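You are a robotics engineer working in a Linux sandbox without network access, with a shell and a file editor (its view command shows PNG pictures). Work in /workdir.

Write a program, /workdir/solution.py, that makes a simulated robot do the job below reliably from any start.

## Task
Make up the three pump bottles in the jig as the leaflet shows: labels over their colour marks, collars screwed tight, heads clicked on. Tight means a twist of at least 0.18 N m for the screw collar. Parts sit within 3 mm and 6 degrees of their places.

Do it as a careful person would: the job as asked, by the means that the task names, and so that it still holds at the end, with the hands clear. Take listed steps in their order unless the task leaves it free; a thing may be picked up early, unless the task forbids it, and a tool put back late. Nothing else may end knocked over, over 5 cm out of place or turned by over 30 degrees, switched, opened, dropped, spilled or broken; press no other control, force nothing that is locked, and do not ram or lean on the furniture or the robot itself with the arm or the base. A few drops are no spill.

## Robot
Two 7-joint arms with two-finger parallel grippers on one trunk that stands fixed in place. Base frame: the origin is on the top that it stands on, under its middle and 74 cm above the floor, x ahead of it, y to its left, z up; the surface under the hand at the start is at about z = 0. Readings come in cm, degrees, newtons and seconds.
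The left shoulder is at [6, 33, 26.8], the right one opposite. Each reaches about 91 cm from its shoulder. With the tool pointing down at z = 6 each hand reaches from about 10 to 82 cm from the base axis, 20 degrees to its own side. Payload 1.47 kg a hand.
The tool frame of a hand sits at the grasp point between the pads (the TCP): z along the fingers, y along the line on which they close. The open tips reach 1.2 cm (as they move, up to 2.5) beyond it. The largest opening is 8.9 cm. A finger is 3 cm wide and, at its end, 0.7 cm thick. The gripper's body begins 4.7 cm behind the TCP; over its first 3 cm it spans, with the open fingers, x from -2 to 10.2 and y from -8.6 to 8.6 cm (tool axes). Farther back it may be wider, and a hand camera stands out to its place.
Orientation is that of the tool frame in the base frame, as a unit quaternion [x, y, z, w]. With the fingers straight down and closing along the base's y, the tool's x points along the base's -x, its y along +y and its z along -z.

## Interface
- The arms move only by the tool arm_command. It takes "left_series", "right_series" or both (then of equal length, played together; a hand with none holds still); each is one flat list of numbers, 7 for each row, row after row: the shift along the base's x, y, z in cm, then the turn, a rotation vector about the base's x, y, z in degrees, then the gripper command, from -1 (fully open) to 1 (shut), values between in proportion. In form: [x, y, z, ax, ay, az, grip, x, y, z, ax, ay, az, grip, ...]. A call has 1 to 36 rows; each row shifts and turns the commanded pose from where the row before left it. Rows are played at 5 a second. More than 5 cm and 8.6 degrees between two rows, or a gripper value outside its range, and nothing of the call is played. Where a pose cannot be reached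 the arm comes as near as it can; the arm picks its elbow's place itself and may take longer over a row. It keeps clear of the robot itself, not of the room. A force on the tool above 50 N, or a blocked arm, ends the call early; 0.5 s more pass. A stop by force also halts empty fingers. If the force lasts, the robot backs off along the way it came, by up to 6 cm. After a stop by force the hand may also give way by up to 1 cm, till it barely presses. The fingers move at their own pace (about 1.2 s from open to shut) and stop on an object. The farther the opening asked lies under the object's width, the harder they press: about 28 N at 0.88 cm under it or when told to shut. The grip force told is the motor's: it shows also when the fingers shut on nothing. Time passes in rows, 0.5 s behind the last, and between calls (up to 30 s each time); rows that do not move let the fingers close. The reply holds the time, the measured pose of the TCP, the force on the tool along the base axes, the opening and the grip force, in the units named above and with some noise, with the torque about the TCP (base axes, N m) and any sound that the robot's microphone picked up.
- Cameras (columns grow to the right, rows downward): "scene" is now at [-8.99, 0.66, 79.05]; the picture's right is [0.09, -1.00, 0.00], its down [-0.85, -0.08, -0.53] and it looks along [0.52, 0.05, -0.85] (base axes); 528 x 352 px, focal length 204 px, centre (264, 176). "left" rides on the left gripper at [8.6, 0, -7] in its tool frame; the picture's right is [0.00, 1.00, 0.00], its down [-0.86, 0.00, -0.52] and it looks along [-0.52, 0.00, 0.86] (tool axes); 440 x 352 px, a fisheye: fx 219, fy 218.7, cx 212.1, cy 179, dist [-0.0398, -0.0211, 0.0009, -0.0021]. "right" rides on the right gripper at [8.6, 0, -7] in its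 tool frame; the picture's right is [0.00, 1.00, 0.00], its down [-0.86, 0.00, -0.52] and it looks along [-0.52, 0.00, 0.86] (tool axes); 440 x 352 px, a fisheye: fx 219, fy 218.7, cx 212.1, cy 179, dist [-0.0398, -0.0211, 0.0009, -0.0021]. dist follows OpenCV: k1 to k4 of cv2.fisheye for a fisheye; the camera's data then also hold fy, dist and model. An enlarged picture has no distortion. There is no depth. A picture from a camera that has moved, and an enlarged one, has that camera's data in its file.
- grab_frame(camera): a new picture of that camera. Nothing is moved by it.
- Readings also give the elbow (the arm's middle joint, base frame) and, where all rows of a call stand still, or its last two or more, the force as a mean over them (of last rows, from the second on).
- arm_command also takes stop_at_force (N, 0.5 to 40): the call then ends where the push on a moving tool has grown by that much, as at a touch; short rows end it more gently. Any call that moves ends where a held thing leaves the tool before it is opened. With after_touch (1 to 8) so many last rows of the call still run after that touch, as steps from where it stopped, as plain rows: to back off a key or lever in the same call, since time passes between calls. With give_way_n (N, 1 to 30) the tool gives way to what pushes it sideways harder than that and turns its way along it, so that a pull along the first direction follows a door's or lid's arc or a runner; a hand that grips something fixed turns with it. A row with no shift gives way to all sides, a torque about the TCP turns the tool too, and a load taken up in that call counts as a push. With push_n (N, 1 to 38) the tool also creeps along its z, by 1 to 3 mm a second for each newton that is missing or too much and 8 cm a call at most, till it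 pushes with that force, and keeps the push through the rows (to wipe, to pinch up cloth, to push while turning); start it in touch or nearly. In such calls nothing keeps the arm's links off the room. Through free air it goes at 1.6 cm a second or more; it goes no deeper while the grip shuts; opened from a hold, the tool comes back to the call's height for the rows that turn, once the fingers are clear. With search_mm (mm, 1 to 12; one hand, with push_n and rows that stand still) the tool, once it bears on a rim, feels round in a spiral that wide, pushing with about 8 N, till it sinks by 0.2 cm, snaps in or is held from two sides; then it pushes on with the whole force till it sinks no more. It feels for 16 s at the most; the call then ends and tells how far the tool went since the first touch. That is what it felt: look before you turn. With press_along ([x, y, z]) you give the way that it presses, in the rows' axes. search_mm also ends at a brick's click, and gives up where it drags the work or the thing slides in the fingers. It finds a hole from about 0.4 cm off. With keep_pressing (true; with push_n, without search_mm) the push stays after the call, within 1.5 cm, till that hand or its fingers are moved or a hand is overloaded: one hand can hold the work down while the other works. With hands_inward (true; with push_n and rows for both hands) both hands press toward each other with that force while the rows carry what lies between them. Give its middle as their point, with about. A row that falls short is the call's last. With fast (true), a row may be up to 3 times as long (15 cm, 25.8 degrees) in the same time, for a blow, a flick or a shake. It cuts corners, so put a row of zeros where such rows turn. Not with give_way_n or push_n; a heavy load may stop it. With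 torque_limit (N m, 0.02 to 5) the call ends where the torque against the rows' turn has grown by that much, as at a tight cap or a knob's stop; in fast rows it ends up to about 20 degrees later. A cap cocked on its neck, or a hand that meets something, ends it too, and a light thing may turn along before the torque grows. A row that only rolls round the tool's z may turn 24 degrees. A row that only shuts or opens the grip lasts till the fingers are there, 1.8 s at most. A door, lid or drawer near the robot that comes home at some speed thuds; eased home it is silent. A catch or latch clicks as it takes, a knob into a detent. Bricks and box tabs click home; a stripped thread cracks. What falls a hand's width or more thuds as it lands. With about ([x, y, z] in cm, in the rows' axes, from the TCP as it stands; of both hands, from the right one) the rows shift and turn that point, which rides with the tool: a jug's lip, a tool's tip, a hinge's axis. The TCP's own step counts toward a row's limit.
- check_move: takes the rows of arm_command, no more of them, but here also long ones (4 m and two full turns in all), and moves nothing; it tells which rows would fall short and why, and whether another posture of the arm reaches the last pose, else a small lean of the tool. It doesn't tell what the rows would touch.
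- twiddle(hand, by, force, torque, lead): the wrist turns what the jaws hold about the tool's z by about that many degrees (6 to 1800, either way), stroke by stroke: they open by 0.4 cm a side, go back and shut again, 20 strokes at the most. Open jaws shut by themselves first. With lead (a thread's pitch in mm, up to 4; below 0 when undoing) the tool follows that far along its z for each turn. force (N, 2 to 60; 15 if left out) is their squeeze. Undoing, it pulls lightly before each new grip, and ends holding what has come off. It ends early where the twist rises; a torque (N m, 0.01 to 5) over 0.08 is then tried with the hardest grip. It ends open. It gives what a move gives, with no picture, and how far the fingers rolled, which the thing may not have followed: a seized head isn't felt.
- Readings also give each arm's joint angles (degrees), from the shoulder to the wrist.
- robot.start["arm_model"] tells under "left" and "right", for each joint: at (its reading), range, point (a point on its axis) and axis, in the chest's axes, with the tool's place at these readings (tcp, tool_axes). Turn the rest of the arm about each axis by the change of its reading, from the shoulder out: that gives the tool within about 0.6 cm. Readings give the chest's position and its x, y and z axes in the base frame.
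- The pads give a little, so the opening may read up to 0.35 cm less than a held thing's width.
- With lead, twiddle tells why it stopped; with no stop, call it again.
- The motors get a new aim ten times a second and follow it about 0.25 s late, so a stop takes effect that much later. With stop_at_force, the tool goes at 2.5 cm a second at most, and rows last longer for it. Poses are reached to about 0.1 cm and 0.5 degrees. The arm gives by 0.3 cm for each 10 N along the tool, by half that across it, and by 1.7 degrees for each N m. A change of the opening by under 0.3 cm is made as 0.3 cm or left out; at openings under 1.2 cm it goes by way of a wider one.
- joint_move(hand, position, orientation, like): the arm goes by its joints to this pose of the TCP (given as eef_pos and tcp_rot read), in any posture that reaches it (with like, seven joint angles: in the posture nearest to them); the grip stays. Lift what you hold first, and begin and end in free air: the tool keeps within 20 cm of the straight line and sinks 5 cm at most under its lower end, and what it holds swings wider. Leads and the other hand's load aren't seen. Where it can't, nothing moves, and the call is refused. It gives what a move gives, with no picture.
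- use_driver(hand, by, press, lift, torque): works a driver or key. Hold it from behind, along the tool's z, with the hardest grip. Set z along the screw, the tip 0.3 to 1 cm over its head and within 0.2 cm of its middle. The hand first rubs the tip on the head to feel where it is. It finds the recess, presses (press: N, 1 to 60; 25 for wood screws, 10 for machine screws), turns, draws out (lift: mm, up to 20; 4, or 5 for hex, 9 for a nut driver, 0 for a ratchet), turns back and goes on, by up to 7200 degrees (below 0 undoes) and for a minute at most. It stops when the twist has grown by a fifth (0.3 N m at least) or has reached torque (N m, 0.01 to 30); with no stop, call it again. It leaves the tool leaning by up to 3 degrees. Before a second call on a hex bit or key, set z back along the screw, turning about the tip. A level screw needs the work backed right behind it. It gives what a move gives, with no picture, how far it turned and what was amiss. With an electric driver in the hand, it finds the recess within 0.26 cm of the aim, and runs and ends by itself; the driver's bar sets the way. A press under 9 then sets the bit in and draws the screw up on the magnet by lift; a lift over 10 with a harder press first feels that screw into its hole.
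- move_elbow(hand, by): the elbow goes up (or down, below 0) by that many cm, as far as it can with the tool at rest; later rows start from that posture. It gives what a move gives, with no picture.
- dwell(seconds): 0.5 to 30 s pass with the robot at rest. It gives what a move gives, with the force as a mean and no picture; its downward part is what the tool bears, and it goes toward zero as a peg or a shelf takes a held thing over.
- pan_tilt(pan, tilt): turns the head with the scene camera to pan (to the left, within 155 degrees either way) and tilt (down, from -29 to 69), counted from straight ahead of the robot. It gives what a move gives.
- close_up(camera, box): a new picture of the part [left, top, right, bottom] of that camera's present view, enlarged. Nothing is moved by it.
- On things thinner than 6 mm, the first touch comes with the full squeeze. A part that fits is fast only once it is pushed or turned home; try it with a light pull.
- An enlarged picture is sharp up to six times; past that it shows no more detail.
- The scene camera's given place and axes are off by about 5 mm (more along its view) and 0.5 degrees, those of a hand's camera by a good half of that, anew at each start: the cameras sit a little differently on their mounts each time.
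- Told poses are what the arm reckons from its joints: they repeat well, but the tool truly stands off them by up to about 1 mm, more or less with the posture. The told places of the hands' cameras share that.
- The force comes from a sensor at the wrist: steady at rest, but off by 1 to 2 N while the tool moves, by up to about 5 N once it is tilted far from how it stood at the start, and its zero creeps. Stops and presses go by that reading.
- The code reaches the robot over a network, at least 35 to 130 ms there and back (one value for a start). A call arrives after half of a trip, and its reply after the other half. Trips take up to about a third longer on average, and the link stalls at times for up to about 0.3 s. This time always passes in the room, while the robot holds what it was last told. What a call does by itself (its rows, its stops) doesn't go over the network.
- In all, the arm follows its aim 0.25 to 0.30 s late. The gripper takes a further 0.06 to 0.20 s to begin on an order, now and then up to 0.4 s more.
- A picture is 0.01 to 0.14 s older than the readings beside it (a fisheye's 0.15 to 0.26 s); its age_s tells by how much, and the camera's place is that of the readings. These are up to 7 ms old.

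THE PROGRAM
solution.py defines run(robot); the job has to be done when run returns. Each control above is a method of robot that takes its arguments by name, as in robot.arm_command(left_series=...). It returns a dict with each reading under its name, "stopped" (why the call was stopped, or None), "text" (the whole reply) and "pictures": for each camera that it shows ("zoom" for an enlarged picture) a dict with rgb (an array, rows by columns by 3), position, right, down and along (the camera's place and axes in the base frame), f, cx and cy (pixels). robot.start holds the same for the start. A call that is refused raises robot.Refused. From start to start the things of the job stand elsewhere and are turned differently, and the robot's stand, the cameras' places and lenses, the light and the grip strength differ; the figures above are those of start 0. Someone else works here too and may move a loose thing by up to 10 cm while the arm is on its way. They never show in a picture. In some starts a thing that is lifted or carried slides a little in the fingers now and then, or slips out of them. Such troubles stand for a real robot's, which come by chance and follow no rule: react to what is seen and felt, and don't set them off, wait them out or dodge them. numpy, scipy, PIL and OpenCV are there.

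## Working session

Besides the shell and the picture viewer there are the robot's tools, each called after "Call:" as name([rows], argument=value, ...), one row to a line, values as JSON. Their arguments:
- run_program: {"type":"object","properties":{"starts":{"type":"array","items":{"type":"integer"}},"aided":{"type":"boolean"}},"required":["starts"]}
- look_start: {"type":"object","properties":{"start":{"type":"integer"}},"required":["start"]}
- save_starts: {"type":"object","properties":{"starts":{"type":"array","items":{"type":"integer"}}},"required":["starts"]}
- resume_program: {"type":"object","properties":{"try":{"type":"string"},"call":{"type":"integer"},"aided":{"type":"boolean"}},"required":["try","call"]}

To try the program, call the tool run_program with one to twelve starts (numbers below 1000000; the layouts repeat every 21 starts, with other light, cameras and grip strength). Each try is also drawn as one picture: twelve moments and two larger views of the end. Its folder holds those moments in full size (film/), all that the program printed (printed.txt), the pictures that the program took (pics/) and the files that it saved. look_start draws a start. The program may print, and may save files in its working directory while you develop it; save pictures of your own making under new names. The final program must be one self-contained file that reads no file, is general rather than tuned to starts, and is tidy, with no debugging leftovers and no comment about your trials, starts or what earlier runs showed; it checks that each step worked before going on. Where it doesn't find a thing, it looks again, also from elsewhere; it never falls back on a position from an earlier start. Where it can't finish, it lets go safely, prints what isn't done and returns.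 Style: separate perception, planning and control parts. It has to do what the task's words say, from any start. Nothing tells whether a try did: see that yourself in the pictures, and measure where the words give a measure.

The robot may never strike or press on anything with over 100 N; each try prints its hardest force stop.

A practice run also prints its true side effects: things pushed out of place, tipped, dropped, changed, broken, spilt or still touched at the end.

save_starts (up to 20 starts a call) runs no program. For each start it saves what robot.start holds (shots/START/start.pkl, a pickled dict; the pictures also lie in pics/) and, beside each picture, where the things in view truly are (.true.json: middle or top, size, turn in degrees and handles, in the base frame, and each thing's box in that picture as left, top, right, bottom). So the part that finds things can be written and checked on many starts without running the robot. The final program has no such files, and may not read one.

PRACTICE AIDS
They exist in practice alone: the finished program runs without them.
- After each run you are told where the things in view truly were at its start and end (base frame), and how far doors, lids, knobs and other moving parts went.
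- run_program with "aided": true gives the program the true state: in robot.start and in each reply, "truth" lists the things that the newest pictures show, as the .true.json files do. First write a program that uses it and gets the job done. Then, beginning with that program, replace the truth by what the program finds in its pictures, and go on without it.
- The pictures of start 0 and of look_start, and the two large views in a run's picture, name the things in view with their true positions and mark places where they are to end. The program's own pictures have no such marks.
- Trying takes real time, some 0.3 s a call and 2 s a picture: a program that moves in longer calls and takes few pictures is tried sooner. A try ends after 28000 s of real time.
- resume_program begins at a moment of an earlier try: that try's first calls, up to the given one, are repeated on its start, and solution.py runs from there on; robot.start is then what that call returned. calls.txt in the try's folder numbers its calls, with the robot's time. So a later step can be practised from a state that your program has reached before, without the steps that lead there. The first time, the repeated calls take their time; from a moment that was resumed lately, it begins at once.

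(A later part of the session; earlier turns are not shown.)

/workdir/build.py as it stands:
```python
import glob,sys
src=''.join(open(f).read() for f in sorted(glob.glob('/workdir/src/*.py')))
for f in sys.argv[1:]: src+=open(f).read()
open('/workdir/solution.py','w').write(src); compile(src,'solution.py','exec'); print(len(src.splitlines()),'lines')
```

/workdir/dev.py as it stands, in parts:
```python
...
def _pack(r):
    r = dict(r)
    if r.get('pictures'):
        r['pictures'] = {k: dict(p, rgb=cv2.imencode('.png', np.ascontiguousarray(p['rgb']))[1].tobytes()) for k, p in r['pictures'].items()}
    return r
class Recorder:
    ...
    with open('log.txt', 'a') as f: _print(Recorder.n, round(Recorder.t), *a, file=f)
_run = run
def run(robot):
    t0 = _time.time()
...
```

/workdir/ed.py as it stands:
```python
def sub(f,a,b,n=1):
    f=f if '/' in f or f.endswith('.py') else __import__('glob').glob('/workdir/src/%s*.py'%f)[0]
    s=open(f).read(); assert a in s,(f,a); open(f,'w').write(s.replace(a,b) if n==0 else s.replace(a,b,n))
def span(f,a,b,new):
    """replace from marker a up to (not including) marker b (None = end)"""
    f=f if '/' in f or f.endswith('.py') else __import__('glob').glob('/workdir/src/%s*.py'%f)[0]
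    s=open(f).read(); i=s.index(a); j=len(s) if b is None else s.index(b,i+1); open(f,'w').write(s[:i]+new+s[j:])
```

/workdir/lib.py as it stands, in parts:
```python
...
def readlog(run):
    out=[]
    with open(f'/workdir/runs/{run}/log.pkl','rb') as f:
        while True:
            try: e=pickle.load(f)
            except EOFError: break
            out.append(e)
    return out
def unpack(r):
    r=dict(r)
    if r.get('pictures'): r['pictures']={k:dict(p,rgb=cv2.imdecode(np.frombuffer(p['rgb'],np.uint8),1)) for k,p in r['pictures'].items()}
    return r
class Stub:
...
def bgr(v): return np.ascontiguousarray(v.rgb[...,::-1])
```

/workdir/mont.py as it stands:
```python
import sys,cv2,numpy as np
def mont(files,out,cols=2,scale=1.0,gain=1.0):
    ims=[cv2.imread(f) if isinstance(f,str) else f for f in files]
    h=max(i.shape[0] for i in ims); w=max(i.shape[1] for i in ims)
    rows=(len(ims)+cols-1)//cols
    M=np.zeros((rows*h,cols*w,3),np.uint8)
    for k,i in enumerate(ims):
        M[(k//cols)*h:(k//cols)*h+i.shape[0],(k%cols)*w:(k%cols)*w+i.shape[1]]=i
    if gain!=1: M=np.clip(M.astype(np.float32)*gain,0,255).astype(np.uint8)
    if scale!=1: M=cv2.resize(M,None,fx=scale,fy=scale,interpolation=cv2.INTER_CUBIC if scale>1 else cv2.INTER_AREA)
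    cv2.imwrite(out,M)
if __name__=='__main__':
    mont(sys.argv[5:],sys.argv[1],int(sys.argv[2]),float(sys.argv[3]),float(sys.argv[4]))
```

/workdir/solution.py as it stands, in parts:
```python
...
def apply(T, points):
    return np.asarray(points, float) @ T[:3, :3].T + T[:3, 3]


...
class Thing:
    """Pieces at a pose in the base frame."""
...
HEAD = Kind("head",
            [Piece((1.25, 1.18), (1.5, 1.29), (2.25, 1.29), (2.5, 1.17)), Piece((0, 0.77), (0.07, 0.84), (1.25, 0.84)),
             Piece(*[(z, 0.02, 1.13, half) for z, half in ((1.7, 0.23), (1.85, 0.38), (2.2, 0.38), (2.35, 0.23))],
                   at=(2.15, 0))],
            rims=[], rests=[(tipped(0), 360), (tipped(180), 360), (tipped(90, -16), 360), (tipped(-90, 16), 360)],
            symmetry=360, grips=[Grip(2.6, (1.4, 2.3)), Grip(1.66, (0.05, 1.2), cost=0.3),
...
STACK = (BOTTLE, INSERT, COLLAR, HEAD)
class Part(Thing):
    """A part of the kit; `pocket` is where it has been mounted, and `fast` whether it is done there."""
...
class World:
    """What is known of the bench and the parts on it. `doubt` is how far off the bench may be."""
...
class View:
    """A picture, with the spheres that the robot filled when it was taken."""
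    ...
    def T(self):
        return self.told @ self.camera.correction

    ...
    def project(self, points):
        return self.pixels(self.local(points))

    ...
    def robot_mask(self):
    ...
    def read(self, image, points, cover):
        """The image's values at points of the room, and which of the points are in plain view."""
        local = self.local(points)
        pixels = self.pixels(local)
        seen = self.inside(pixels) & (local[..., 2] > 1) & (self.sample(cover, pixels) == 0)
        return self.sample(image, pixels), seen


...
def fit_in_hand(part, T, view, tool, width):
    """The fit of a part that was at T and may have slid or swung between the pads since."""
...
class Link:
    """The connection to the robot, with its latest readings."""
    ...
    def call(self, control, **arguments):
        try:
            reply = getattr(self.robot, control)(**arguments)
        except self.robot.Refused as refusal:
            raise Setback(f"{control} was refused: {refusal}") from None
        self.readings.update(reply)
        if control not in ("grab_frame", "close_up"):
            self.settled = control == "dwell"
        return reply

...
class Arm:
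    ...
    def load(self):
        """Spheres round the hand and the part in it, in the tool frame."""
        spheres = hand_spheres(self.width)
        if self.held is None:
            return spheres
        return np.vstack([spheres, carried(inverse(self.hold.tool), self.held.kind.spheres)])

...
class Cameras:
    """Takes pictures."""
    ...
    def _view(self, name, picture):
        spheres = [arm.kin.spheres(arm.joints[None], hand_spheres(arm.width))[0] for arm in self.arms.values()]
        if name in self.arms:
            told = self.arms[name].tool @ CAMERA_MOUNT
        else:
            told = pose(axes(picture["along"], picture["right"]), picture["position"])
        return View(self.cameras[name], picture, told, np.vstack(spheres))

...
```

Call:
run_program(starts=[17,0], aided=true)

```text
start 17: the program ran to its end; ended at 2182 s after 1967 calls; force stops 0; side effects: pump is still touched; picture: runs/016_start17/film.png
truly, at the start (base frame, cm): pink refill bottle middle [25.2, 6.2, 6.3], turned 177.0 degrees; pump insert middle [46.0, 27.5, 7.7], turned -90.0 degrees; green refill bottle middle [23.7, 23.3, 6.3], turned 89.0 degrees; pump insert middle [46.0, 21.5, 7.7], turned -90.0 degrees; blue refill bottle middle [29.4, -12.9, 6.3], turned 50.0 degrees; pump insert middle [46.0, 15.5, 7.7], turned -90.0 degrees; screw collar middle [48.5, -34.6, 1.8], turned -27.0 degrees; pump head middle [49.6, -7.9, 2.2], turned -106.0 degrees; screw collar middle [24.1, -39.4, 1.8], turned 177.0 degrees; pump head middle [46.8, -14.5, 2.2], turned -179.0 degrees; screw collar middle [42.6, -34.4, 1.8], turned -155.0 degrees; pump head middle [44.6, -25.3, 2.2], turned 19.0 degrees; bottle jig middle [39.0, -5.5, 3.1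], turned -90.0 degrees; pump kit board middle [37.0, -5.5, 5.2], turned -90.0 degrees; pump bottle leaflet middle [64.1, -6.4, 13.3], turned -88.0 degrees
truly, at the end (base frame, cm): pink refill bottle middle [39.1, 3.0, 7.7], turned -91.0 degrees; pump insert middle [39.0, 3.0, 10.5], turned -117.0 degrees; green refill bottle middle [39.1, -5.6, 7.7], turned -90.0 degrees; pump insert middle [39.1, -5.6, 10.5], turned -120.0 degrees; blue refill bottle middle [39.1, -14.0, 7.7], turned -90.0 degrees; pump insert middle [35.1, 43.5, 31.8], turned -95.0 degrees; screw collar middle [48.5, -34.6, 1.8], turned -27.0 degrees; pump head middle [49.6, -7.9, 2.2], turned -106.0 degrees; screw collar middle [24.1, -39.4, 1.8], turned 177.0 degrees; pump head middle [46.8, -14.5, 2.2], turned -179.0 degrees; screw collar middle [42.6, -34.4, 1.8], turned -155.0 degrees; pump head middle [44.7, -25.3, 2.2], turned 19.0 degrees

start 0: the program ran to its end; ended at 1258 s after 837 calls; force stops 0; side effects: none; picture: runs/016_start0/film.png
truly, at the start (base frame, cm): pink refill bottle middle [30.7, 2.8, 6.3], turned 91.0 degrees; pump insert middle [46.0, 37.5, 7.7], turned -90.0 degrees; green refill bottle middle [39.2, 36.2, 6.3], turned 52.0 degrees; pump insert middle [46.0, 31.5, 7.7], turned -90.0 degrees; blue refill bottle middle [42.9, -20.0, 6.3], turned 77.0 degrees; pump insert middle [46.0, 25.5, 7.7], turned -90.0 degrees; screw collar middle [35.3, -15.2, 1.8], turned 165.0 degrees; pump head middle [25.7, 11.5, 2.2], turned 42.0 degrees; screw collar middle [25.4, -13.8, 1.8], turned -81.0 degrees; pump head middle [22.2, -1.6, 2.2], turned -37.0 degrees; screw collar middle [43.7, -33.1, 1.6], turned 171.0 degrees; pump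 head middle [34.2, -31.1, 2.2], turned -35.0 degrees; bottle jig middle [39.0, 4.5, 3.1], turned -90.0 degrees; pump kit board middle [37.0, 4.5, 5.2], turned -90.0 degrees; pump bottle leaflet middle [63.6, 5.2, 13.3], turned -90.0 degrees
truly, at the end (base frame, cm): pink refill bottle middle [39.1, 13.0, 7.7], turned -90.0 degrees; pump insert middle [23.7, 45.6, 0.9], turned -87.0 degrees; green refill bottle middle [39.0, 4.5, 7.7], turned -92.0 degrees; pump insert middle [39.1, 13.0, 10.5], turned -114.0 degrees; blue refill bottle middle [39.1, -3.9, 7.7], turned -90.0 degrees; pump insert middle [39.0, 4.5, 10.5], turned -132.0 degrees; screw collar middle [39.1, 13.0, 12.7], turned -17.0 degrees; pump head middle [37.9, 4.5, 16.8], turned -91.0 degrees; screw collar middle [39.0, 4.5, 12.7], turned 107.0 degrees; pump head middle [38.0, 13.0, 16.7], turned -90.0 degrees; screw collar middle [43.7, -33.1, 1.6], turned 171.0 degrees; pump head middle [34.2, -31.1, 2.2], turned -35.0 degrees; bottle jig middle [39.0, 4.5, 3.1], turned -90.0 degrees; pump kit board middle [37.0, 4.5, 5.2], turned -90.0 degrees
```

```bash
cd /workdir; cut -c1-170 runs/016_start0/log.txt | head -150
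```

```text
89 131 label green bottle [0.5  0.5  0.   0.98]
89 131 plan green bottle [39.28 36.16  0.86] 0 left cost 1.4 w 4.4 pitch 0 mount
94 139 confirm green bottle 0.68 [ 0.01 -0.01 -0.01] 1.0 [39.29 36.15  0.85]
99 147 grip green bottle 4.4 4.44
102 151 in hand green bottle 0.53 [-0.16  0.01  0.13] [-0.05  0.89  0.06]
106 156 in hand green bottle 0.5 [-0.1   0.01  0.03] [-0.09 -0.09  0.24]
107 156 aim jig 0.77 [-0.03 -0.05 -0.  ]
118 168 fit green bottle [0. 0.] 3 2.74 [ 0.5 -0.4  0. ]
120 170 fit green bottle [0. 0.] 8 2.7 [ 0.4 -0.3 -0.6]
129 179 fit green bottle [0.15 0.  ] 3 2.77 [ 0.4 -0.4  0. ]
131 181 fit green bottle [0.15 0.  ] 8 2.76 [ 0.  -0.4  0.4]
142 192 fit green bottle [0.08 0.13] 3 2.74 [ 0.4 -0.2 -0.4]
144 194 fit green bottle [0.08 0.13] 8 2.67 [-2.2 -0.3  1. ]
155 205 fit green bottle [-0.07  0.13] 3 2.6 [ 0.  -0.6  0.2]
157 207 fit green bottle [-0.07  0.13] 8 2.58 [-0.4 -0.2  0. ]
168 218 fit green bottle [-0.15  0.  ] 3 2.61 [ 0.2 -0.2 -0.1]
170 221 fit green bottle [-0.15  0.  ] 8 -0.24 [ 0.2 -0.3  0.2]
179 232 label pink bottle [0.5 0.5 0.  1. ]
179 232 plan pink bottle [30.75  2.74  0.91] 0 left cost 1.1 w 4.4 pitch 0 mount
184 238 confirm pink bottle 0.8 [-0.11 -0.02 -0.03] 0.5 [30.64  2.72  0.88]
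195 252 grip pink bottle 4.4 4.39
198 255 in hand pink bottle 0.54 [-0.17  0.    0.23] [-0.06  0.48  0.16]
202 261 in hand pink bottle 0.64 [-0.04  0.01 -0.01] [-0.03 -0.42  0.06]
203 261 aim jig 0.73 [-0.01 -0.   -0.  ]
214 274 fit pink bottle [0. 0.] 3 2.67 [-0.4 -0.3 -0.9]
216 278 fit pink bottle [0. 0.] 8 -0.16 [-2.3 -0.5  0.7]
226 292 label blue bottle [0.  0.  0.5 0.5]
229 300 label blue bottle [0.5 0.  0.  0. ]
233 305 label blue bottle [1. 0. 0. 0.]
233 305 plan blue bottle [ 42.9  -20.01   0.87] 0 right cost 1.2 w 4.4 pitch 0 mount
238 312 confirm blue bottle 0.65 [-0.03 -0.04 -0.01] 1.2 [ 42.87 -20.05   0.86]
249 325 grip blue bottle 4.4 4.39
252 329 in hand blue bottle 0.49 [-0.12  0.01  0.03] [0.05 0.05 0.2 ]
255 334 in hand blue bottle 0.48 [ 0.   -0.01  0.01] [0.02 0.16 0.3 ]
256 334 aim jig 0.96 [ 0.02  0.06 -0.  ]
267 346 fit blue bottle [0. 0.] 3 3.13 [-0.1 -0.1 -0.2]
269 350 fit blue bottle [0. 0.] 8 0.33 [-0.3 -0.1  0.4]
282 361 inspect green bottle 1 0.59 [-0.01  0.14 -0.1 ] 0.5 1.0
282 361 label green bottle [0.94 0.06 0.5  0.4 ]
282 361 inspect pink bottle 0 0.73 [-0.04  0.08 -0.07] 0.4 -0.3
282 361 label pink bottle [0.98 0.   0.5  0.5 ]
282 361 inspect blue bottle 2 0.59 [-0.04  0.1  -0.03] 0.2 1.6
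282 361 label blue bottle [1.   0.5  0.5  0.05]
282 361 The bottles are done.
289 374 plan insert [45.97 37.56 10.38] 1 left cost 1.3 w 1.4 pitch 0 mount
294 380 confirm insert 0.73 [ 0.05 -0.08 -0.02] 0.1 [46.03 37.48 10.36]
305 393 grip insert 1.36 1.37
308 396 in hand insert 0.4 [0.06 0.   0.03] [-0.07 -2.58  0.03]
310 399    ## joint_move stopped (left hand): the held thing left the tool; the commanded pose is now the measured one thud
310 399 Setback: the left arm was stopped on its way: stopped (left hand): the held thing left the tool; the commanded pose is now the measured one.
410 546 plan insert [46.08 31.47 10.21] 0 left cost 1.3 w 1.4 pitch 0 mount
415 551 confirm insert 0.84 [-0.02  0.   -0.01] 0.1 [46.06 31.48 10.19]
426 564 grip insert 1.36 1.37
429 567 in hand insert 0.35 [ 0.    0.01 -0.03] [-0.02  0.16 -0.01]
433 572 in hand insert 0.4 [ 0.06 -0.01  0.02] [0.02 0.81 0.01]
434 572 aim pink bottle 0.69 [-0.   -0.09 -0.  ] [39.01 12.96  2.23]
445 590 fit insert [0. 0.] 3 -0.14 [-0.5 -0.3  0.1]
454 602 plan insert [46.05 25.44 10.23] 0 left cost 1.3 w 1.4 pitch 0 mount
459 607 confirm insert 0.72 [-0.04 -0.01 -0.01] 0.2 [46.02 25.43 10.22]
470 619 grip insert 1.36 1.37
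473 622 in hand insert 0.31 [ 0.18 -0.01 -0.05] [-0.08  3.04 -0.01]
477 626 in hand insert 0.29 [ 0.01  0.03 -0.02] [-0.14  0.25  0.05]
478 626 aim green bottle 0.61 [-0.05 -0.04 -0.  ] [38.98  4.56  2.19]
489 644 fit insert [0. 0.] 3 0.12 [-0.7 -0.2  0.7]
500 658 inspect insert 0 0.72 [-0.04 -0.13 -0.06] 0.5 169.8
500 658 inspect insert 1 0.6 [ 0.08 -0.03 -0.01] 0.6 153.1
500 658 The inserts are done.
507 668 plan collar [ 25.43 -13.79   0.8 ] 0 left cost 2.0 w 3.1 pitch 0 mount
514 686 confirm collar 0.58 [-0.05 -0.13  0.01] 0.0 [ 25.38 -13.92   0.81]
525 697 grip collar 3.12 3.17
528 701 in hand collar 0.38 [-0.36 -0.04  0.75] [-0.15 16.32  0.  ]
532 706 in hand collar 0.86 [ 0.33  0.03 -0.7 ] [ -0.02 -13.56   0.1 ]
533 706 aim insert 0.86 [ 0.01  0.08 -0.  ] [39.03 12.94 13.04]
533 706 Setback: the collar has turned in the fingers.
535 708 in hand collar 0.88 [-0.02  0.01  0.02] [-0.   -1.74 -0.11]
539 712 in hand collar 0.69 [-0. -0. -0.] [ 0.07 -0.61 -0.02]
540 712 aim insert 0.83 [ 0.01  0.03 -0.  ] [39.12  4.52 13.08]
551 725 fit collar [0. 0.] 3 1.17 [-0.5 -0.3  0.1]
553 728 fit collar [0. 0.] 8 -0.09 [-1.9 -0.1  3.6]
560 736 confirm collar 0.79 [-0.   -0.09  0.01] 0.1 [39.11  4.44 12.51]
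565 742 grip collar 3.12 3.12
567 744 collar touch -0.025388838275375747
568 798    twiddle ['fingers rolled: 720.0', 'strokes: 6'] [39.06, 4.45, 14.79]
569 826    ## twiddle the twist at the wrist rose to the torque asked for None
569 826    twiddle ['fingers rolled: 202.0', 'strokes: 4'] [39.04, 4.47, 14.58]
579 851 plan collar [ 35.33 -15.23   0.84] 0 left cost 1.9 w 3.1 pitch 0 mount
586 869 confirm collar 0.92 [-0.06 -0.09 -0.03] 0.2 [ 35.28 -15.32   0.81]
597 881 grip collar 3.12 3.07
600 884 in hand collar 0.6 [-0.04 -0.01  0.12] [ 0.01 -0.4  -0.01]
604 890 in hand collar 0.77 [-0.01  0.    0.02] [0.01 1.02 0.01]
605 890 aim insert 0.9 [-0.02 -0.06 -0.  ] [39.01 12.87 13.04]
610 898 fit collar [0. 0.] 3 1.2 [-0.7 -0.3 -0.2]
612 900 fit collar [0. 0.] 8 1.23 [-0.7 -0.3 -0.3]
623 911 fit collar [0.15 0.  ] 3 0.39 [-0.6 -0.5  0. ]
630 919 confirm collar 0.7 [ 0.12  0.02 -0.01] 0.1 [39.13 12.91 12.49]
635 925 grip collar 3.12 3.05
637 927 collar touch 0.004417412075158111
638 980    twiddle ['fingers rolled: 720.0', 'strokes: 6'] [39.09, 12.92, 14.67]
639 1007    ## twiddle the twist at the wrist rose to the torque asked for None
639 1007    twiddle ['fingers rolled: 187.0', 'strokes: 4'] [39.07, 12.94, 14.5]
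648 1020 inspect collar 1 0.81 [-0.11 -0.15 -0.06] 0.3 -36.1
648 1020 inspect collar 0 0.74 [-0.03 -0.01 -0.09] 0.2 86.6
648 1020 The collars are done.
654 1028 plan head [25.   12.22  0.84] 0 right cost 1.5 w 2.6 pitch 0 mount
663 1052 confirm head 0.75 [0.   0.11 0.  ] 0.1 [25.   12.33  0.84]
668 1058 grip head 2.6 2.57
671 1062 in hand head 0.68 [-0.04  0.02 -0.12] [-0.04 -1.67  0.04]
674 1066 in hand head 0.75 [0.01 0.03 0.  ] [-0.04 -2.13  0.13]
675 1066 aim collar 0.89 [0.1  0.11 0.  ] [39.1   4.49 11.74]
686 1078 fit head [0. 0.] 3 0.44 [-2.1  0.1  0.6]
688 1080 fit head [0. 0.] 8 0.23 [-2.1  0.   1. ]
695 1088 confirm head 0.54 [-0.14 -0.25  0.  ] 12.5 [38.96  4.24 15.95]
705 1099 head touch 0.3049394245818
706 1100   press [ 0.08 -0.01  0.29] [-2.1  0.3  3.6] None
707 1101   press [0.02 0.07 0.25] [-2.2  0.2  6.1] None
708 1102   press [-0.    0.05  0.24] [-2.   0.   7.8] None
709 1104   press [0.02 0.03 0.24] [-2.7  0.5 10.5] None
710 1105   press [0.06 0.04 0.24] [-3.1  0.1 13.7] None
711 1106   press [0.04 0.05 0.23] [-3.2 -0.3 16.4] None
712 1107   press [0.04 0.02 0.23] [-3.2 -0.1 17.5] None
713 1108   press [0.02 0.03 0.22] [-3.2 -0.3 20.3] None
714 1110   press [0.04 0.02 0.21] [-3.2 -0.8 22.9] None
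715 1111   press [0.03 0.06 0.13] [-3.8 -1.6 24.9] None
716 1112   press [ 0.04 -0.    0.09] [-3.9 -1.4 26.3] None
717 1113   press [ 0.05 -0.    0.05] [-4.  -1.5 28.1] None
718 1114   press [ 0.01  0.06 -0.02] [-3.5 -1.8 29.9] None
719 1116   press [ 0.03  0.06 -0.09] [-3.9 -2.4 32.3] None
720 1117    ## arm_command None snap
720 1117   press [ 0.01  0.02 -0.34] [-2.6 -0.6 30.2] snap
728 1128 plan head [22.83 -0.79  0.78] 0 right cost 0.6 w 2.6 pitch 0 mount
733 1137 confirm head 0.67 [-0.01  0.03  0.  ] 0.1 [22.82 -0.75  0.78]
744 1149 grip head 2.6 2.57
747 1153 in hand head 0.75 [ 0.1   0.03 -0.17] [ 0.   -0.92  1.18]
750 1156 in hand head 0.76 [-0.01  0.    0.02] [ 0.01 -1.63 -0.85]
751 1156 aim collar 0.67 [0.06 0.11 0.  ] [39.05 12.98 11.71]
762 1167 fit head [0. 0.] 3 0.46 [-2.  -0.5  0.6]
764 1170 fit head [0. 0.] 8 0.34 [-2.2 -0.3  1.2]
772 1179 confirm head 0.57 [ 0.17 -0.13  0.01] 0.4 [39.22 12.85 15.96]
782 1190 head touch 0.43474567493233707
783 1191   press [0.01 0.   0.42] [-2.6 -0.1  3.7] None
784 1192   press [0.02 0.04 0.42] [-2.6 -0.7  5.2] None
785 1193   press [0.05 0.04 0.42] [-3.2 -0.4  7.5] None
786 1194   press [0.   0.   0.37] [-2.9  0.   9.2] None
787 1196   press [-0.05  0.02  0.13] [-2.7 -0.2  8.2] None
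788 1197   press [-0.01  0.03  0.13] [-3.3 -0.5 10.9] None
789 1198   press [0.08 0.08 0.11] [-4.  -0.9 13. ] None
790 1199   press [0.01 0.07 0.1 ] [-3.3 -0.2 14.7] None
791 1200   press [0.04 0.08 0.06] [-4.  -0.6 16.8] None
792 1202   press [-0.02  0.    0.02] [-3.7 -0.2 18.3] None
793 1203   press [ 0.03  0.03 -0.02] [-4.8 -0.5 20.8] None
```

```bash
cd /workdir; cut -c1-170 runs/016_start0/log.txt | tail -n +151; echo; cut -c1-150 runs/016_start17/log.txt | grep -v "label\|plan\|grip " | head -90; tail -3 runs/016_start17/log.txt
```

```text
794 1204   press [ 0.    0.07 -0.04] [-4.4 -0.5 22.5] None
795 1205   press [ 0.01  0.06 -0.08] [-4.8 -0.7 24.3] None
796 1206    ## arm_command None snap
796 1206   press [-0.01  0.03 -0.44] [-4.5  0.  21.4] snap
807 1224 inspect head 1 0.7 [-0.11 -0.08  0.03] 1.4 14.0
807 1224 inspect head 0 0.75 [ 0.01 -0.05 -0.11] 1.3 -0.6
811 1229 confirm head 0.79 [ 0.    0.03 -0.  ] 0.7 [39.    4.45 15.52]
822 1241 grip head 2.6 2.59
835 1254 inspect head 1 0.79 [-0.04 -0.11  0.08] 1.1 -0.4
835 1254 inspect head 0 0.8 [ 0.05 -0.06 -0.07] 0.5 -0.3
835 1254 The heads are done.
837 1258 end real 1185 cpu 71

79 124 confirm green bottle 0.77 [-0.06  0.01 -0.02] 0.2 [23.65 23.31  0.88]
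91 140 in hand green bottle 0.61 [-0.17 -0.   -0.  ] [-0.09  0.88 -0.47]
95 146 in hand green bottle 0.56 [-0.07 -0.01  0.02] [ 0.04 -0.11 -0.28]
96 146 aim jig 0.84 [0.04 0.01 0.  ]
105 156 fit green bottle [0. 0.] 3 2.29 [-0.4  2.1 -0.3]
107 160 fit green bottle [0. 0.] 8 -0.08 [-0.1  3.6  3.5]
121 180 confirm pink bottle 0.81 [-0.05 -0.05 -0.01] 0.5 [25.15  6.3   0.9 ]
135 197 in hand pink bottle 0.69 [-0.15 -0.01 -0.01] [-0.05  0.86 -0.79]
138 201 in hand pink bottle 0.57 [ 0.07  0.01 -0.02] [ 0.04  0.08 -0.36]
139 201 aim jig 0.68 [ 0.02 -0.07  0.  ]
150 215 fit pink bottle [0. 0.] 3 -0.04 [-0.2 -0.6 -0.4]
165 236 confirm blue bottle 0.61 [-0.02 -0.13 -0.01] 0.1 [ 29.39 -12.9    0.89]
179 254 in hand blue bottle 0.6 [-0.16  0.    0.09] [-0.13  1.36  0.16]
182 259 in hand blue bottle 0.53 [-0.06  0.01  0.01] [ 0.05 -0.15  0.02]
183 259 aim jig 0.89 [-0.06 -0.11 -0.  ]
194 271 fit blue bottle [0. 0.] 3 2.76 [0.  0.1 0.2]
196 273 fit blue bottle [0. 0.] 8 2.67 [-0.5  0.3 -0.5]
207 284 fit blue bottle [0.15 0.  ] 3 2.79 [0.1 0.1 0.2]
209 286 fit blue bottle [0.15 0.  ] 8 2.78 [0.1 0.2 0.1]
220 297 fit blue bottle [0.08 0.13] 3 2.68 [ 0.   0.  -0.5]
222 301 fit blue bottle [0.08 0.13] 8 -0.1 [-0.7  0.9  3.8]
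235 314 inspect green bottle 1 0.7 [-0.07 -0.12 -0.  ] 0.4 -0.5
235 314 inspect pink bottle 0 0.79 [-0.03 -0.1  -0.03] 0.3 -1.2
235 314 inspect blue bottle 2 0.6 [-0.09 -0.14 -0.01] 0.4 0.9
235 314 The bottles are done.
246 328 confirm insert 0.68 [-0.06 -0.04 -0.01] 0.1 [45.95 27.46 10.34]
254 338 in hand insert 0.32 [ 0.22 -0.01 -0.11] [ 0.04  3.66 -0.01]
258 342 in hand insert 0.34 [-0.02  0.    0.04] [ 0.08 -2.   -0.1 ]
259 342 aim pink bottle 0.72 [-0.02  0.03 -0.  ] [38.95  3.05  2.28]
270 359 fit insert [0. 0.] 3 0.12 [ 0.4 -0.1  0.6]
284 375 confirm insert 0.86 [ 0.03  0.03 -0.02] 0.0 [46.01 21.55 10.3 ]
296 389 in hand insert 0.43 [ 0.03 -0.    0.08] [ 0.06  1.45 -0.02]
300 394 in hand insert 0.38 [-0.13  0.03 -0.09] [-0.07 -1.97 -0.07]
301 394 aim green bottle 0.64 [-0.01  0.03 -0.  ] [38.96 -5.47  2.3 ]
312 412 fit insert [0. 0.] 3 0.03 [0.5 0.3 0.6]
326 428 confirm insert 0.74 [-0.03 -0.06 -0.02] 0.1 [45.94 15.43 10.31]
334 439 in hand insert 0.22 [ 0.11 -0.01 -0.06] [ 0.03  4.45 -0.02]
338 443 in hand insert 0.28 [ 0.08 -0.03 -0.07] [-0.    6.04  0.02]
339 443 aim blue bottle 0.59 [ 0.03  0.04 -0.  ] [ 39.   -13.98   2.29]
350 455 fit insert [0. 0.] 3 8.83 [ 0.5 -0.2  0.4]
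352 457 fit insert [0. 0.] 8 8.81 [ 0.6 -0.2  0.5]
363 468 fit insert [0.15 0.  ] 3 8.78 [ 0.3 -0.1  0.6]
365 471 fit insert [0.15 0.  ] 8 8.75 [0.4 0.2 0.5]
376 482 fit insert [0.08 0.13] 3 7.21 [0.  0.1 0.4]
378 485 fit insert [0.08 0.13] 8 7.08 [0.4 0.1 0.4]
389 499 fit insert [-0.07  0.13] 3 3.06 [0.1 0.  0.7]
391 501 fit insert [-0.07  0.13] 8 3.02 [0.2 0.  0.4]
398 508 fit insert [-0.15  0.  ] 3 3.08 [-0.1  0.2  0.9]
400 510 fit insert [-0.15  0.  ] 8 3.08 [ 0.3 -0.2  0.8]
411 521 fit insert [-0.08 -0.13] 3 3.07 [ 0.5 -0.3  0.6]
413 524 fit insert [-0.08 -0.13] 8 3.02 [0.3 0.2 0.6]
418 529 fit insert [ 0.08 -0.13] 3 3.05 [ 0.4 -0.1  0.1]
420 531 fit insert [ 0.08 -0.13] 8 3.04 [0.2 0.1 0.4]
425 536 fit insert [0.3 0. ] 3 3.12 [0.  0.  0.6]
427 539 fit insert [0.3 0. ] 8 3.09 [0.3 0.1 0.4]
438 550 fit insert [0.26 0.15] 3 3.09 [ 0.2 -0.1  0.8]
440 552 fit insert [0.26 0.15] 8 3.08 [-0.4 -0.6  2.2]
451 563 fit insert [0.15 0.26] 3 3.05 [0.4 0.2 0.8]
453 565 fit insert [0.15 0.26] 8 3.02 [0.3 0.3 0.9]
462 574 fit insert [0.  0.3] 3 2.98 [0.3 0.2 0.7]
464 576 fit insert [0.  0.3] 8 2.98 [0.3 0.1 0.5]
475 587 fit insert [-0.15  0.26] 3 2.92 [0.2 0.2 0.6]
477 590 fit insert [-0.15  0.26] 8 2.91 [0.3 0.  0.7]
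484 597 fit insert [-0.26  0.15] 3 2.85 [0.2 0.  0.4]
486 599 fit insert [-0.26  0.15] 8 2.83 [0.3 0.3 0.4]
497 610 fit insert [-0.3  0. ] 3 2.79 [0.2 0.2 0.3]
499 612 fit insert [-0.3  0. ] 8 2.78 [ 0.2 -0.1  0.7]
504 618 fit insert [-0.26 -0.15] 3 2.76 [0.3 0.1 0.7]
506 620 fit insert [-0.26 -0.15] 8 2.8 [0.  0.  0.8]
517 631 fit insert [-0.15 -0.26] 3 2.81 [0.1 0.2 0.8]
519 633 fit insert [-0.15 -0.26] 8 2.81 [ 0.  -0.3  1. ]
530 644 fit insert [-0.  -0.3] 3 2.82 [ 0.2 -0.1  0.5]
532 647 fit insert [-0.  -0.3] 8 2.83 [ 0.  -0.4  1.3]
543 658 fit insert [ 0.15 -0.26] 3 2.94 [ 0.1 -0.1  0.2]
545 660 fit insert [ 0.15 -0.26] 8 2.92 [ 0.1 -0.3  1.1]
556 671 fit insert [ 0.26 -0.15] 3 2.99 [0.3 0.1 0.8]
558 673 fit insert [ 0.26 -0.15] 8 2.99 [0.3 0.1 0.7]
560 676 Setback: the insert does not go into its place.
562 677 in hand insert 0.19 [-0.96  0.01 -0.14] [ 0.03 -8.55 -0.04]
565 679 in hand insert 0.16 [-0.95 -0.01 -0.15] [ 0.15 -7.32  0.08]
566 679 aim blue bottle 0.59 [ 0.06  0.05 -0.  ] [ 39.06 -13.93   2.29]
577 695 fit insert [0. 0.] 3 2.98 [0.2 0.1 0.9]
579 697 fit insert [0. 0.] 8 2.95 [0.5 0.2 0.2]
584 702 fit insert [0.15 0.  ] 3 3.04 [ 0.  -0.4  1.7]
586 705 fit insert [0.15 0.  ] 8 3.01 [0.1 0.  0.8]
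591 710 fit insert [0.08 0.13] 3 3.0 [0.4 0.3 0.7]
593 712 fit insert [0.08 0.13] 8 3.0 [ 0.1 -0.1  0.4]
600 720 fit insert [-0.07  0.13] 3 2.95 [0.3 0.3 0.7]
602 722 fit insert [-0.07  0.13] 8 2.97 [0.2 0.1 1.1]
613 733 fit insert [-0.15  0.  ] 3 2.83 [0.1 0.1 0.5]
1958 2166 Setback: the insert cannot be put down as it is held.
1959 2167 Giving up: a step keeps failing.
1967 2182 end real 2435 cpu 43
```

View /workdir/runs/016_start0/film.png

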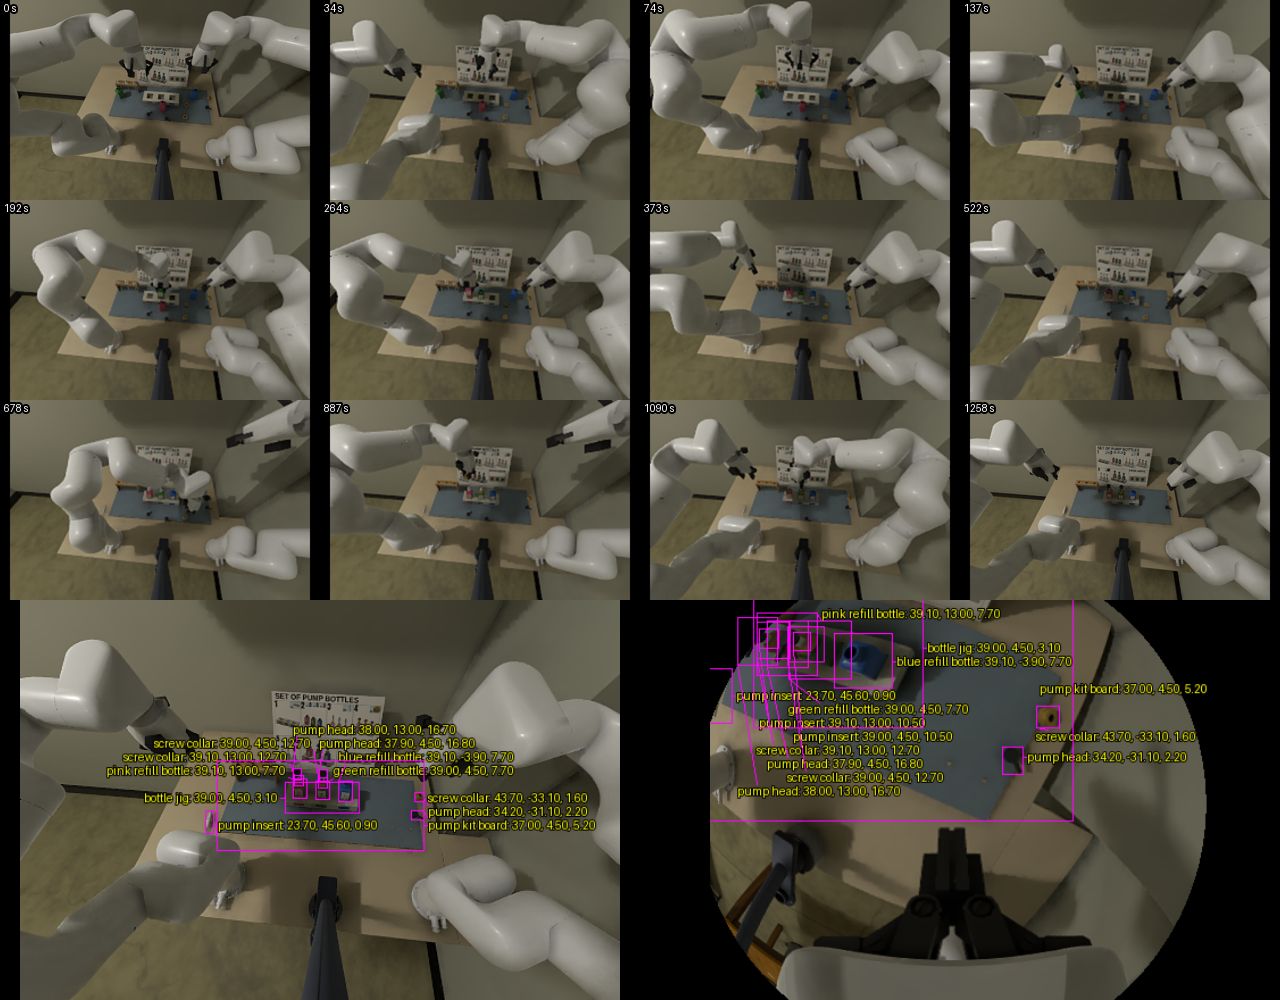

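```bash
cd /workdir; python3 - <<'E'
from ed import *
sub('dev.py','_run = run\n','''def _freeze(x):
    if isinstance(x, View): return ('@view', x.call, x.camera.correction.copy(), x.camera.white)
    if isinstance(x, Part): return ('@part', x.kind.name, x.colour, x.T.copy(), x.pocket, x.fast, id(x))
    if isinstance(x, Thing): return ('@thing', x.name, x.T.copy())
    if isinstance(x, World): return ('@world', x.bench, x.leaflet, x.marks, _freeze(x.parts))
    if isinstance(x, (list, tuple)): return [_freeze(v) for v in x]
    if isinstance(x, dict): return {k: _freeze(v) for k, v in x.items()}
    return x.copy() if isinstance(x, np.ndarray) else x
_depth = [0]
def _spy(name):
    f = globals()[name]
    def g(*a, **k):
        if not _depth[0]:
            with open('cases.pkl', 'ab') as o: _pickle.dump((name, Recorder.n, _freeze(a), _freeze(k)), o)
        _depth[0] += 1
        try: return f(*a, **k)
        finally: _depth[0] -= 1
    globals()[name] = g
for _n in ('fit_in_hand', 'refit', 'measure', 'candidates', 'turn_to_label'): _spy(_n)
_init = View.__init__
def _init2(s, *a): _init(s, *a); s.call = Recorder.n
View.__init__ = _init2
_run = run
''')
E
cat > replay.py <<'E'
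# re-runs solution.py on the recorded replies of a run (same code only), in the run's folder
import sys,os
from lib import readlog,unpack
class Rep:
    class Refused(Exception): pass
    def __init__(s,run): s.log=[e for e in readlog(run) if e[0]!='note']; s.start=unpack(s.log[0][2]); s.k=0
    def __getattr__(s,name):
        def f(**kw):
            s.k+=1; n,_,r=s.log[s.k]; assert n==name,(s.k,n,name)
            if isinstance(r,str): raise s.Refused(r)
            return unpack(r)
        return f
g={}; exec(open('/workdir/solution.py').read(),g); g['Recorder'].write=lambda s,e:None; g['print']=lambda *a:None
r=Rep(sys.argv[1]); os.chdir('/workdir/runs/'+sys.argv[1]); g['run'](r)
E
cat > cs.py <<'E'
# recorded perception cases
from lib import *
KIND={k.name:k for k in STACK}
class Run:
    def __init__(s,run):
        s.run=run; s.log=[e for e in readlog(run) if e[0]!='note']; s.st=unpack(s.log[0][2]); s.link=Link(Stub(s.st)); s.arms=[Arm(s.link,h) for h in('left','right')]; s.cams=Cameras(s.link,s.arms); s.cache={}
        s.raw=[]
        with open(f'/workdir/runs/{run}/cases.pkl','rb') as f:
            while True:
                try: s.raw.append(pickle.load(f))
                except EOFError: break
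    def at(s,n):
        k=n
        while not isinstance(s.log[k][2],dict) or 'time' not in s.log[k][2]: k-=1
        s.link.readings.update(s.log[k][2])
    def view(s,n):
        if n not in s.cache:
            if len(s.cache)>60: s.cache.clear()
            s.at(n); name,kw,r=s.log[n]; p=list(unpack(r)['pictures'].values())[0]; v=s.cams._view(kw['camera'],p); v.call=n; v.truth=r.get('truth'); v.zoom=name=='close_up'
            if kw['camera']!='scene': a=s.cams.arms[kw['camera']]; v.tool=a.tool; v.width=a.width
            s.cache[n]=v
        return s.cache[n]
    def thaw(s,x,m):
        if isinstance(x,tuple):
            if x[0]=='@view': v=s.view(x[1]); v.camera.correction,v.camera.white=x[2],x[3]; return v
            if x[0]=='@part':
                if x[6] not in m: p=m[x[6]]=Part(KIND[x[1]],x[3].copy(),x[2]); p.pocket,p.fast=x[4],x[5]
                return m[x[6]]
            if x[0]=='@thing': return Thing(x[1],KIND[x[1]].pieces,x[2])
            if x[0]=='@world': w=World(x[1],x[2]); w.marks=x[3]; w.parts=s.thaw(x[4],m); w.doubt=0; w.surveyed=True; return w
        if isinstance(x,list): return [s.thaw(v,m) for v in x]
        if isinstance(x,dict): return {k:s.thaw(v,m) for k,v in x.items()}
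        return x
    def cases(s,name,lo=0,hi=1e9):
        for n,c,a,k in s.raw:
            if n==name and lo<=c<=hi: m={}; yield c,s.thaw(a,m),s.thaw(k,m)
def truth_near(v,name,X):
    key={'bottle':'refill','head':'pump head'}.get(name,name); c=[t for t in v.truth or [] if key in t['name']]
    return min(c,key=lambda t:math.dist(t['centre'],X)) if c else None
def centre_of(kind,T): return apply(T,kind.middle+((1.05,0,0) if kind is HEAD else 0))
def draw(v,fit=None,gain=1.4,mask=None,text=None):
    im=np.clip(bgr(v)*gain,0,255).astype(np.uint8)
    if mask is not None: im[cv2.morphologyEx(mask,cv2.MORPH_GRADIENT,np.ones((2,2),np.uint8))>0]=(255,255,0)
    for e in fit.edges if fit else []:
        if e.view is v:
            for p,t,s in zip(v.project(apply(fit.T,e.points)),e.targets,e.strength):
                cv2.circle(im,tuple(np.rint(t).astype(int)),1,(0,int(255*s),int(255*(1-s))),-1); cv2.circle(im,tuple(np.rint(p).astype(int)),1,(255,0,255),-1)
    if text: cv2.putText(im,text,(4,16),0,.5,(0,255,255),1)
    return im
E
python3 build.py dev.py; (python3 replay.py 016_start0 & python3 replay.py 016_start17; wait); ls -la runs/016_start0 runs/016_start17 | grep pkl; df -h . | tail -1
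cat > t15.py <<'E'
from cs import *
ims=[]
for run,calls in (('016_start0',(102,308,429,477,528,600,671)),('016_start17',(334,338))):
    R=Run(run)
    for c,a,k in R.cases('fit_in_hand'):
        if c in calls:
            f=fit_in_hand(*a); v=a[2]; ims.append(draw(v,f,mask=v.robot_mask(),text='%d %.2f'%(c,f.score)))
mont(ims,'v/a.png',3)
E
python3 t15.py
```

```text
2362 lines
-rw-r--r--  1 agent agent   283668 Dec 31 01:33 cases.pkl
-rw-r--r--  1 agent agent 34402012 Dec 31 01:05 log.pkl
-rw-r--r--  1 agent agent   210656 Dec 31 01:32 cases.pkl
-rw-r--r--  1 agent agent 34259454 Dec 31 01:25 log.pkl
/dev/vda        252G  2.1G   80G   3% /
```

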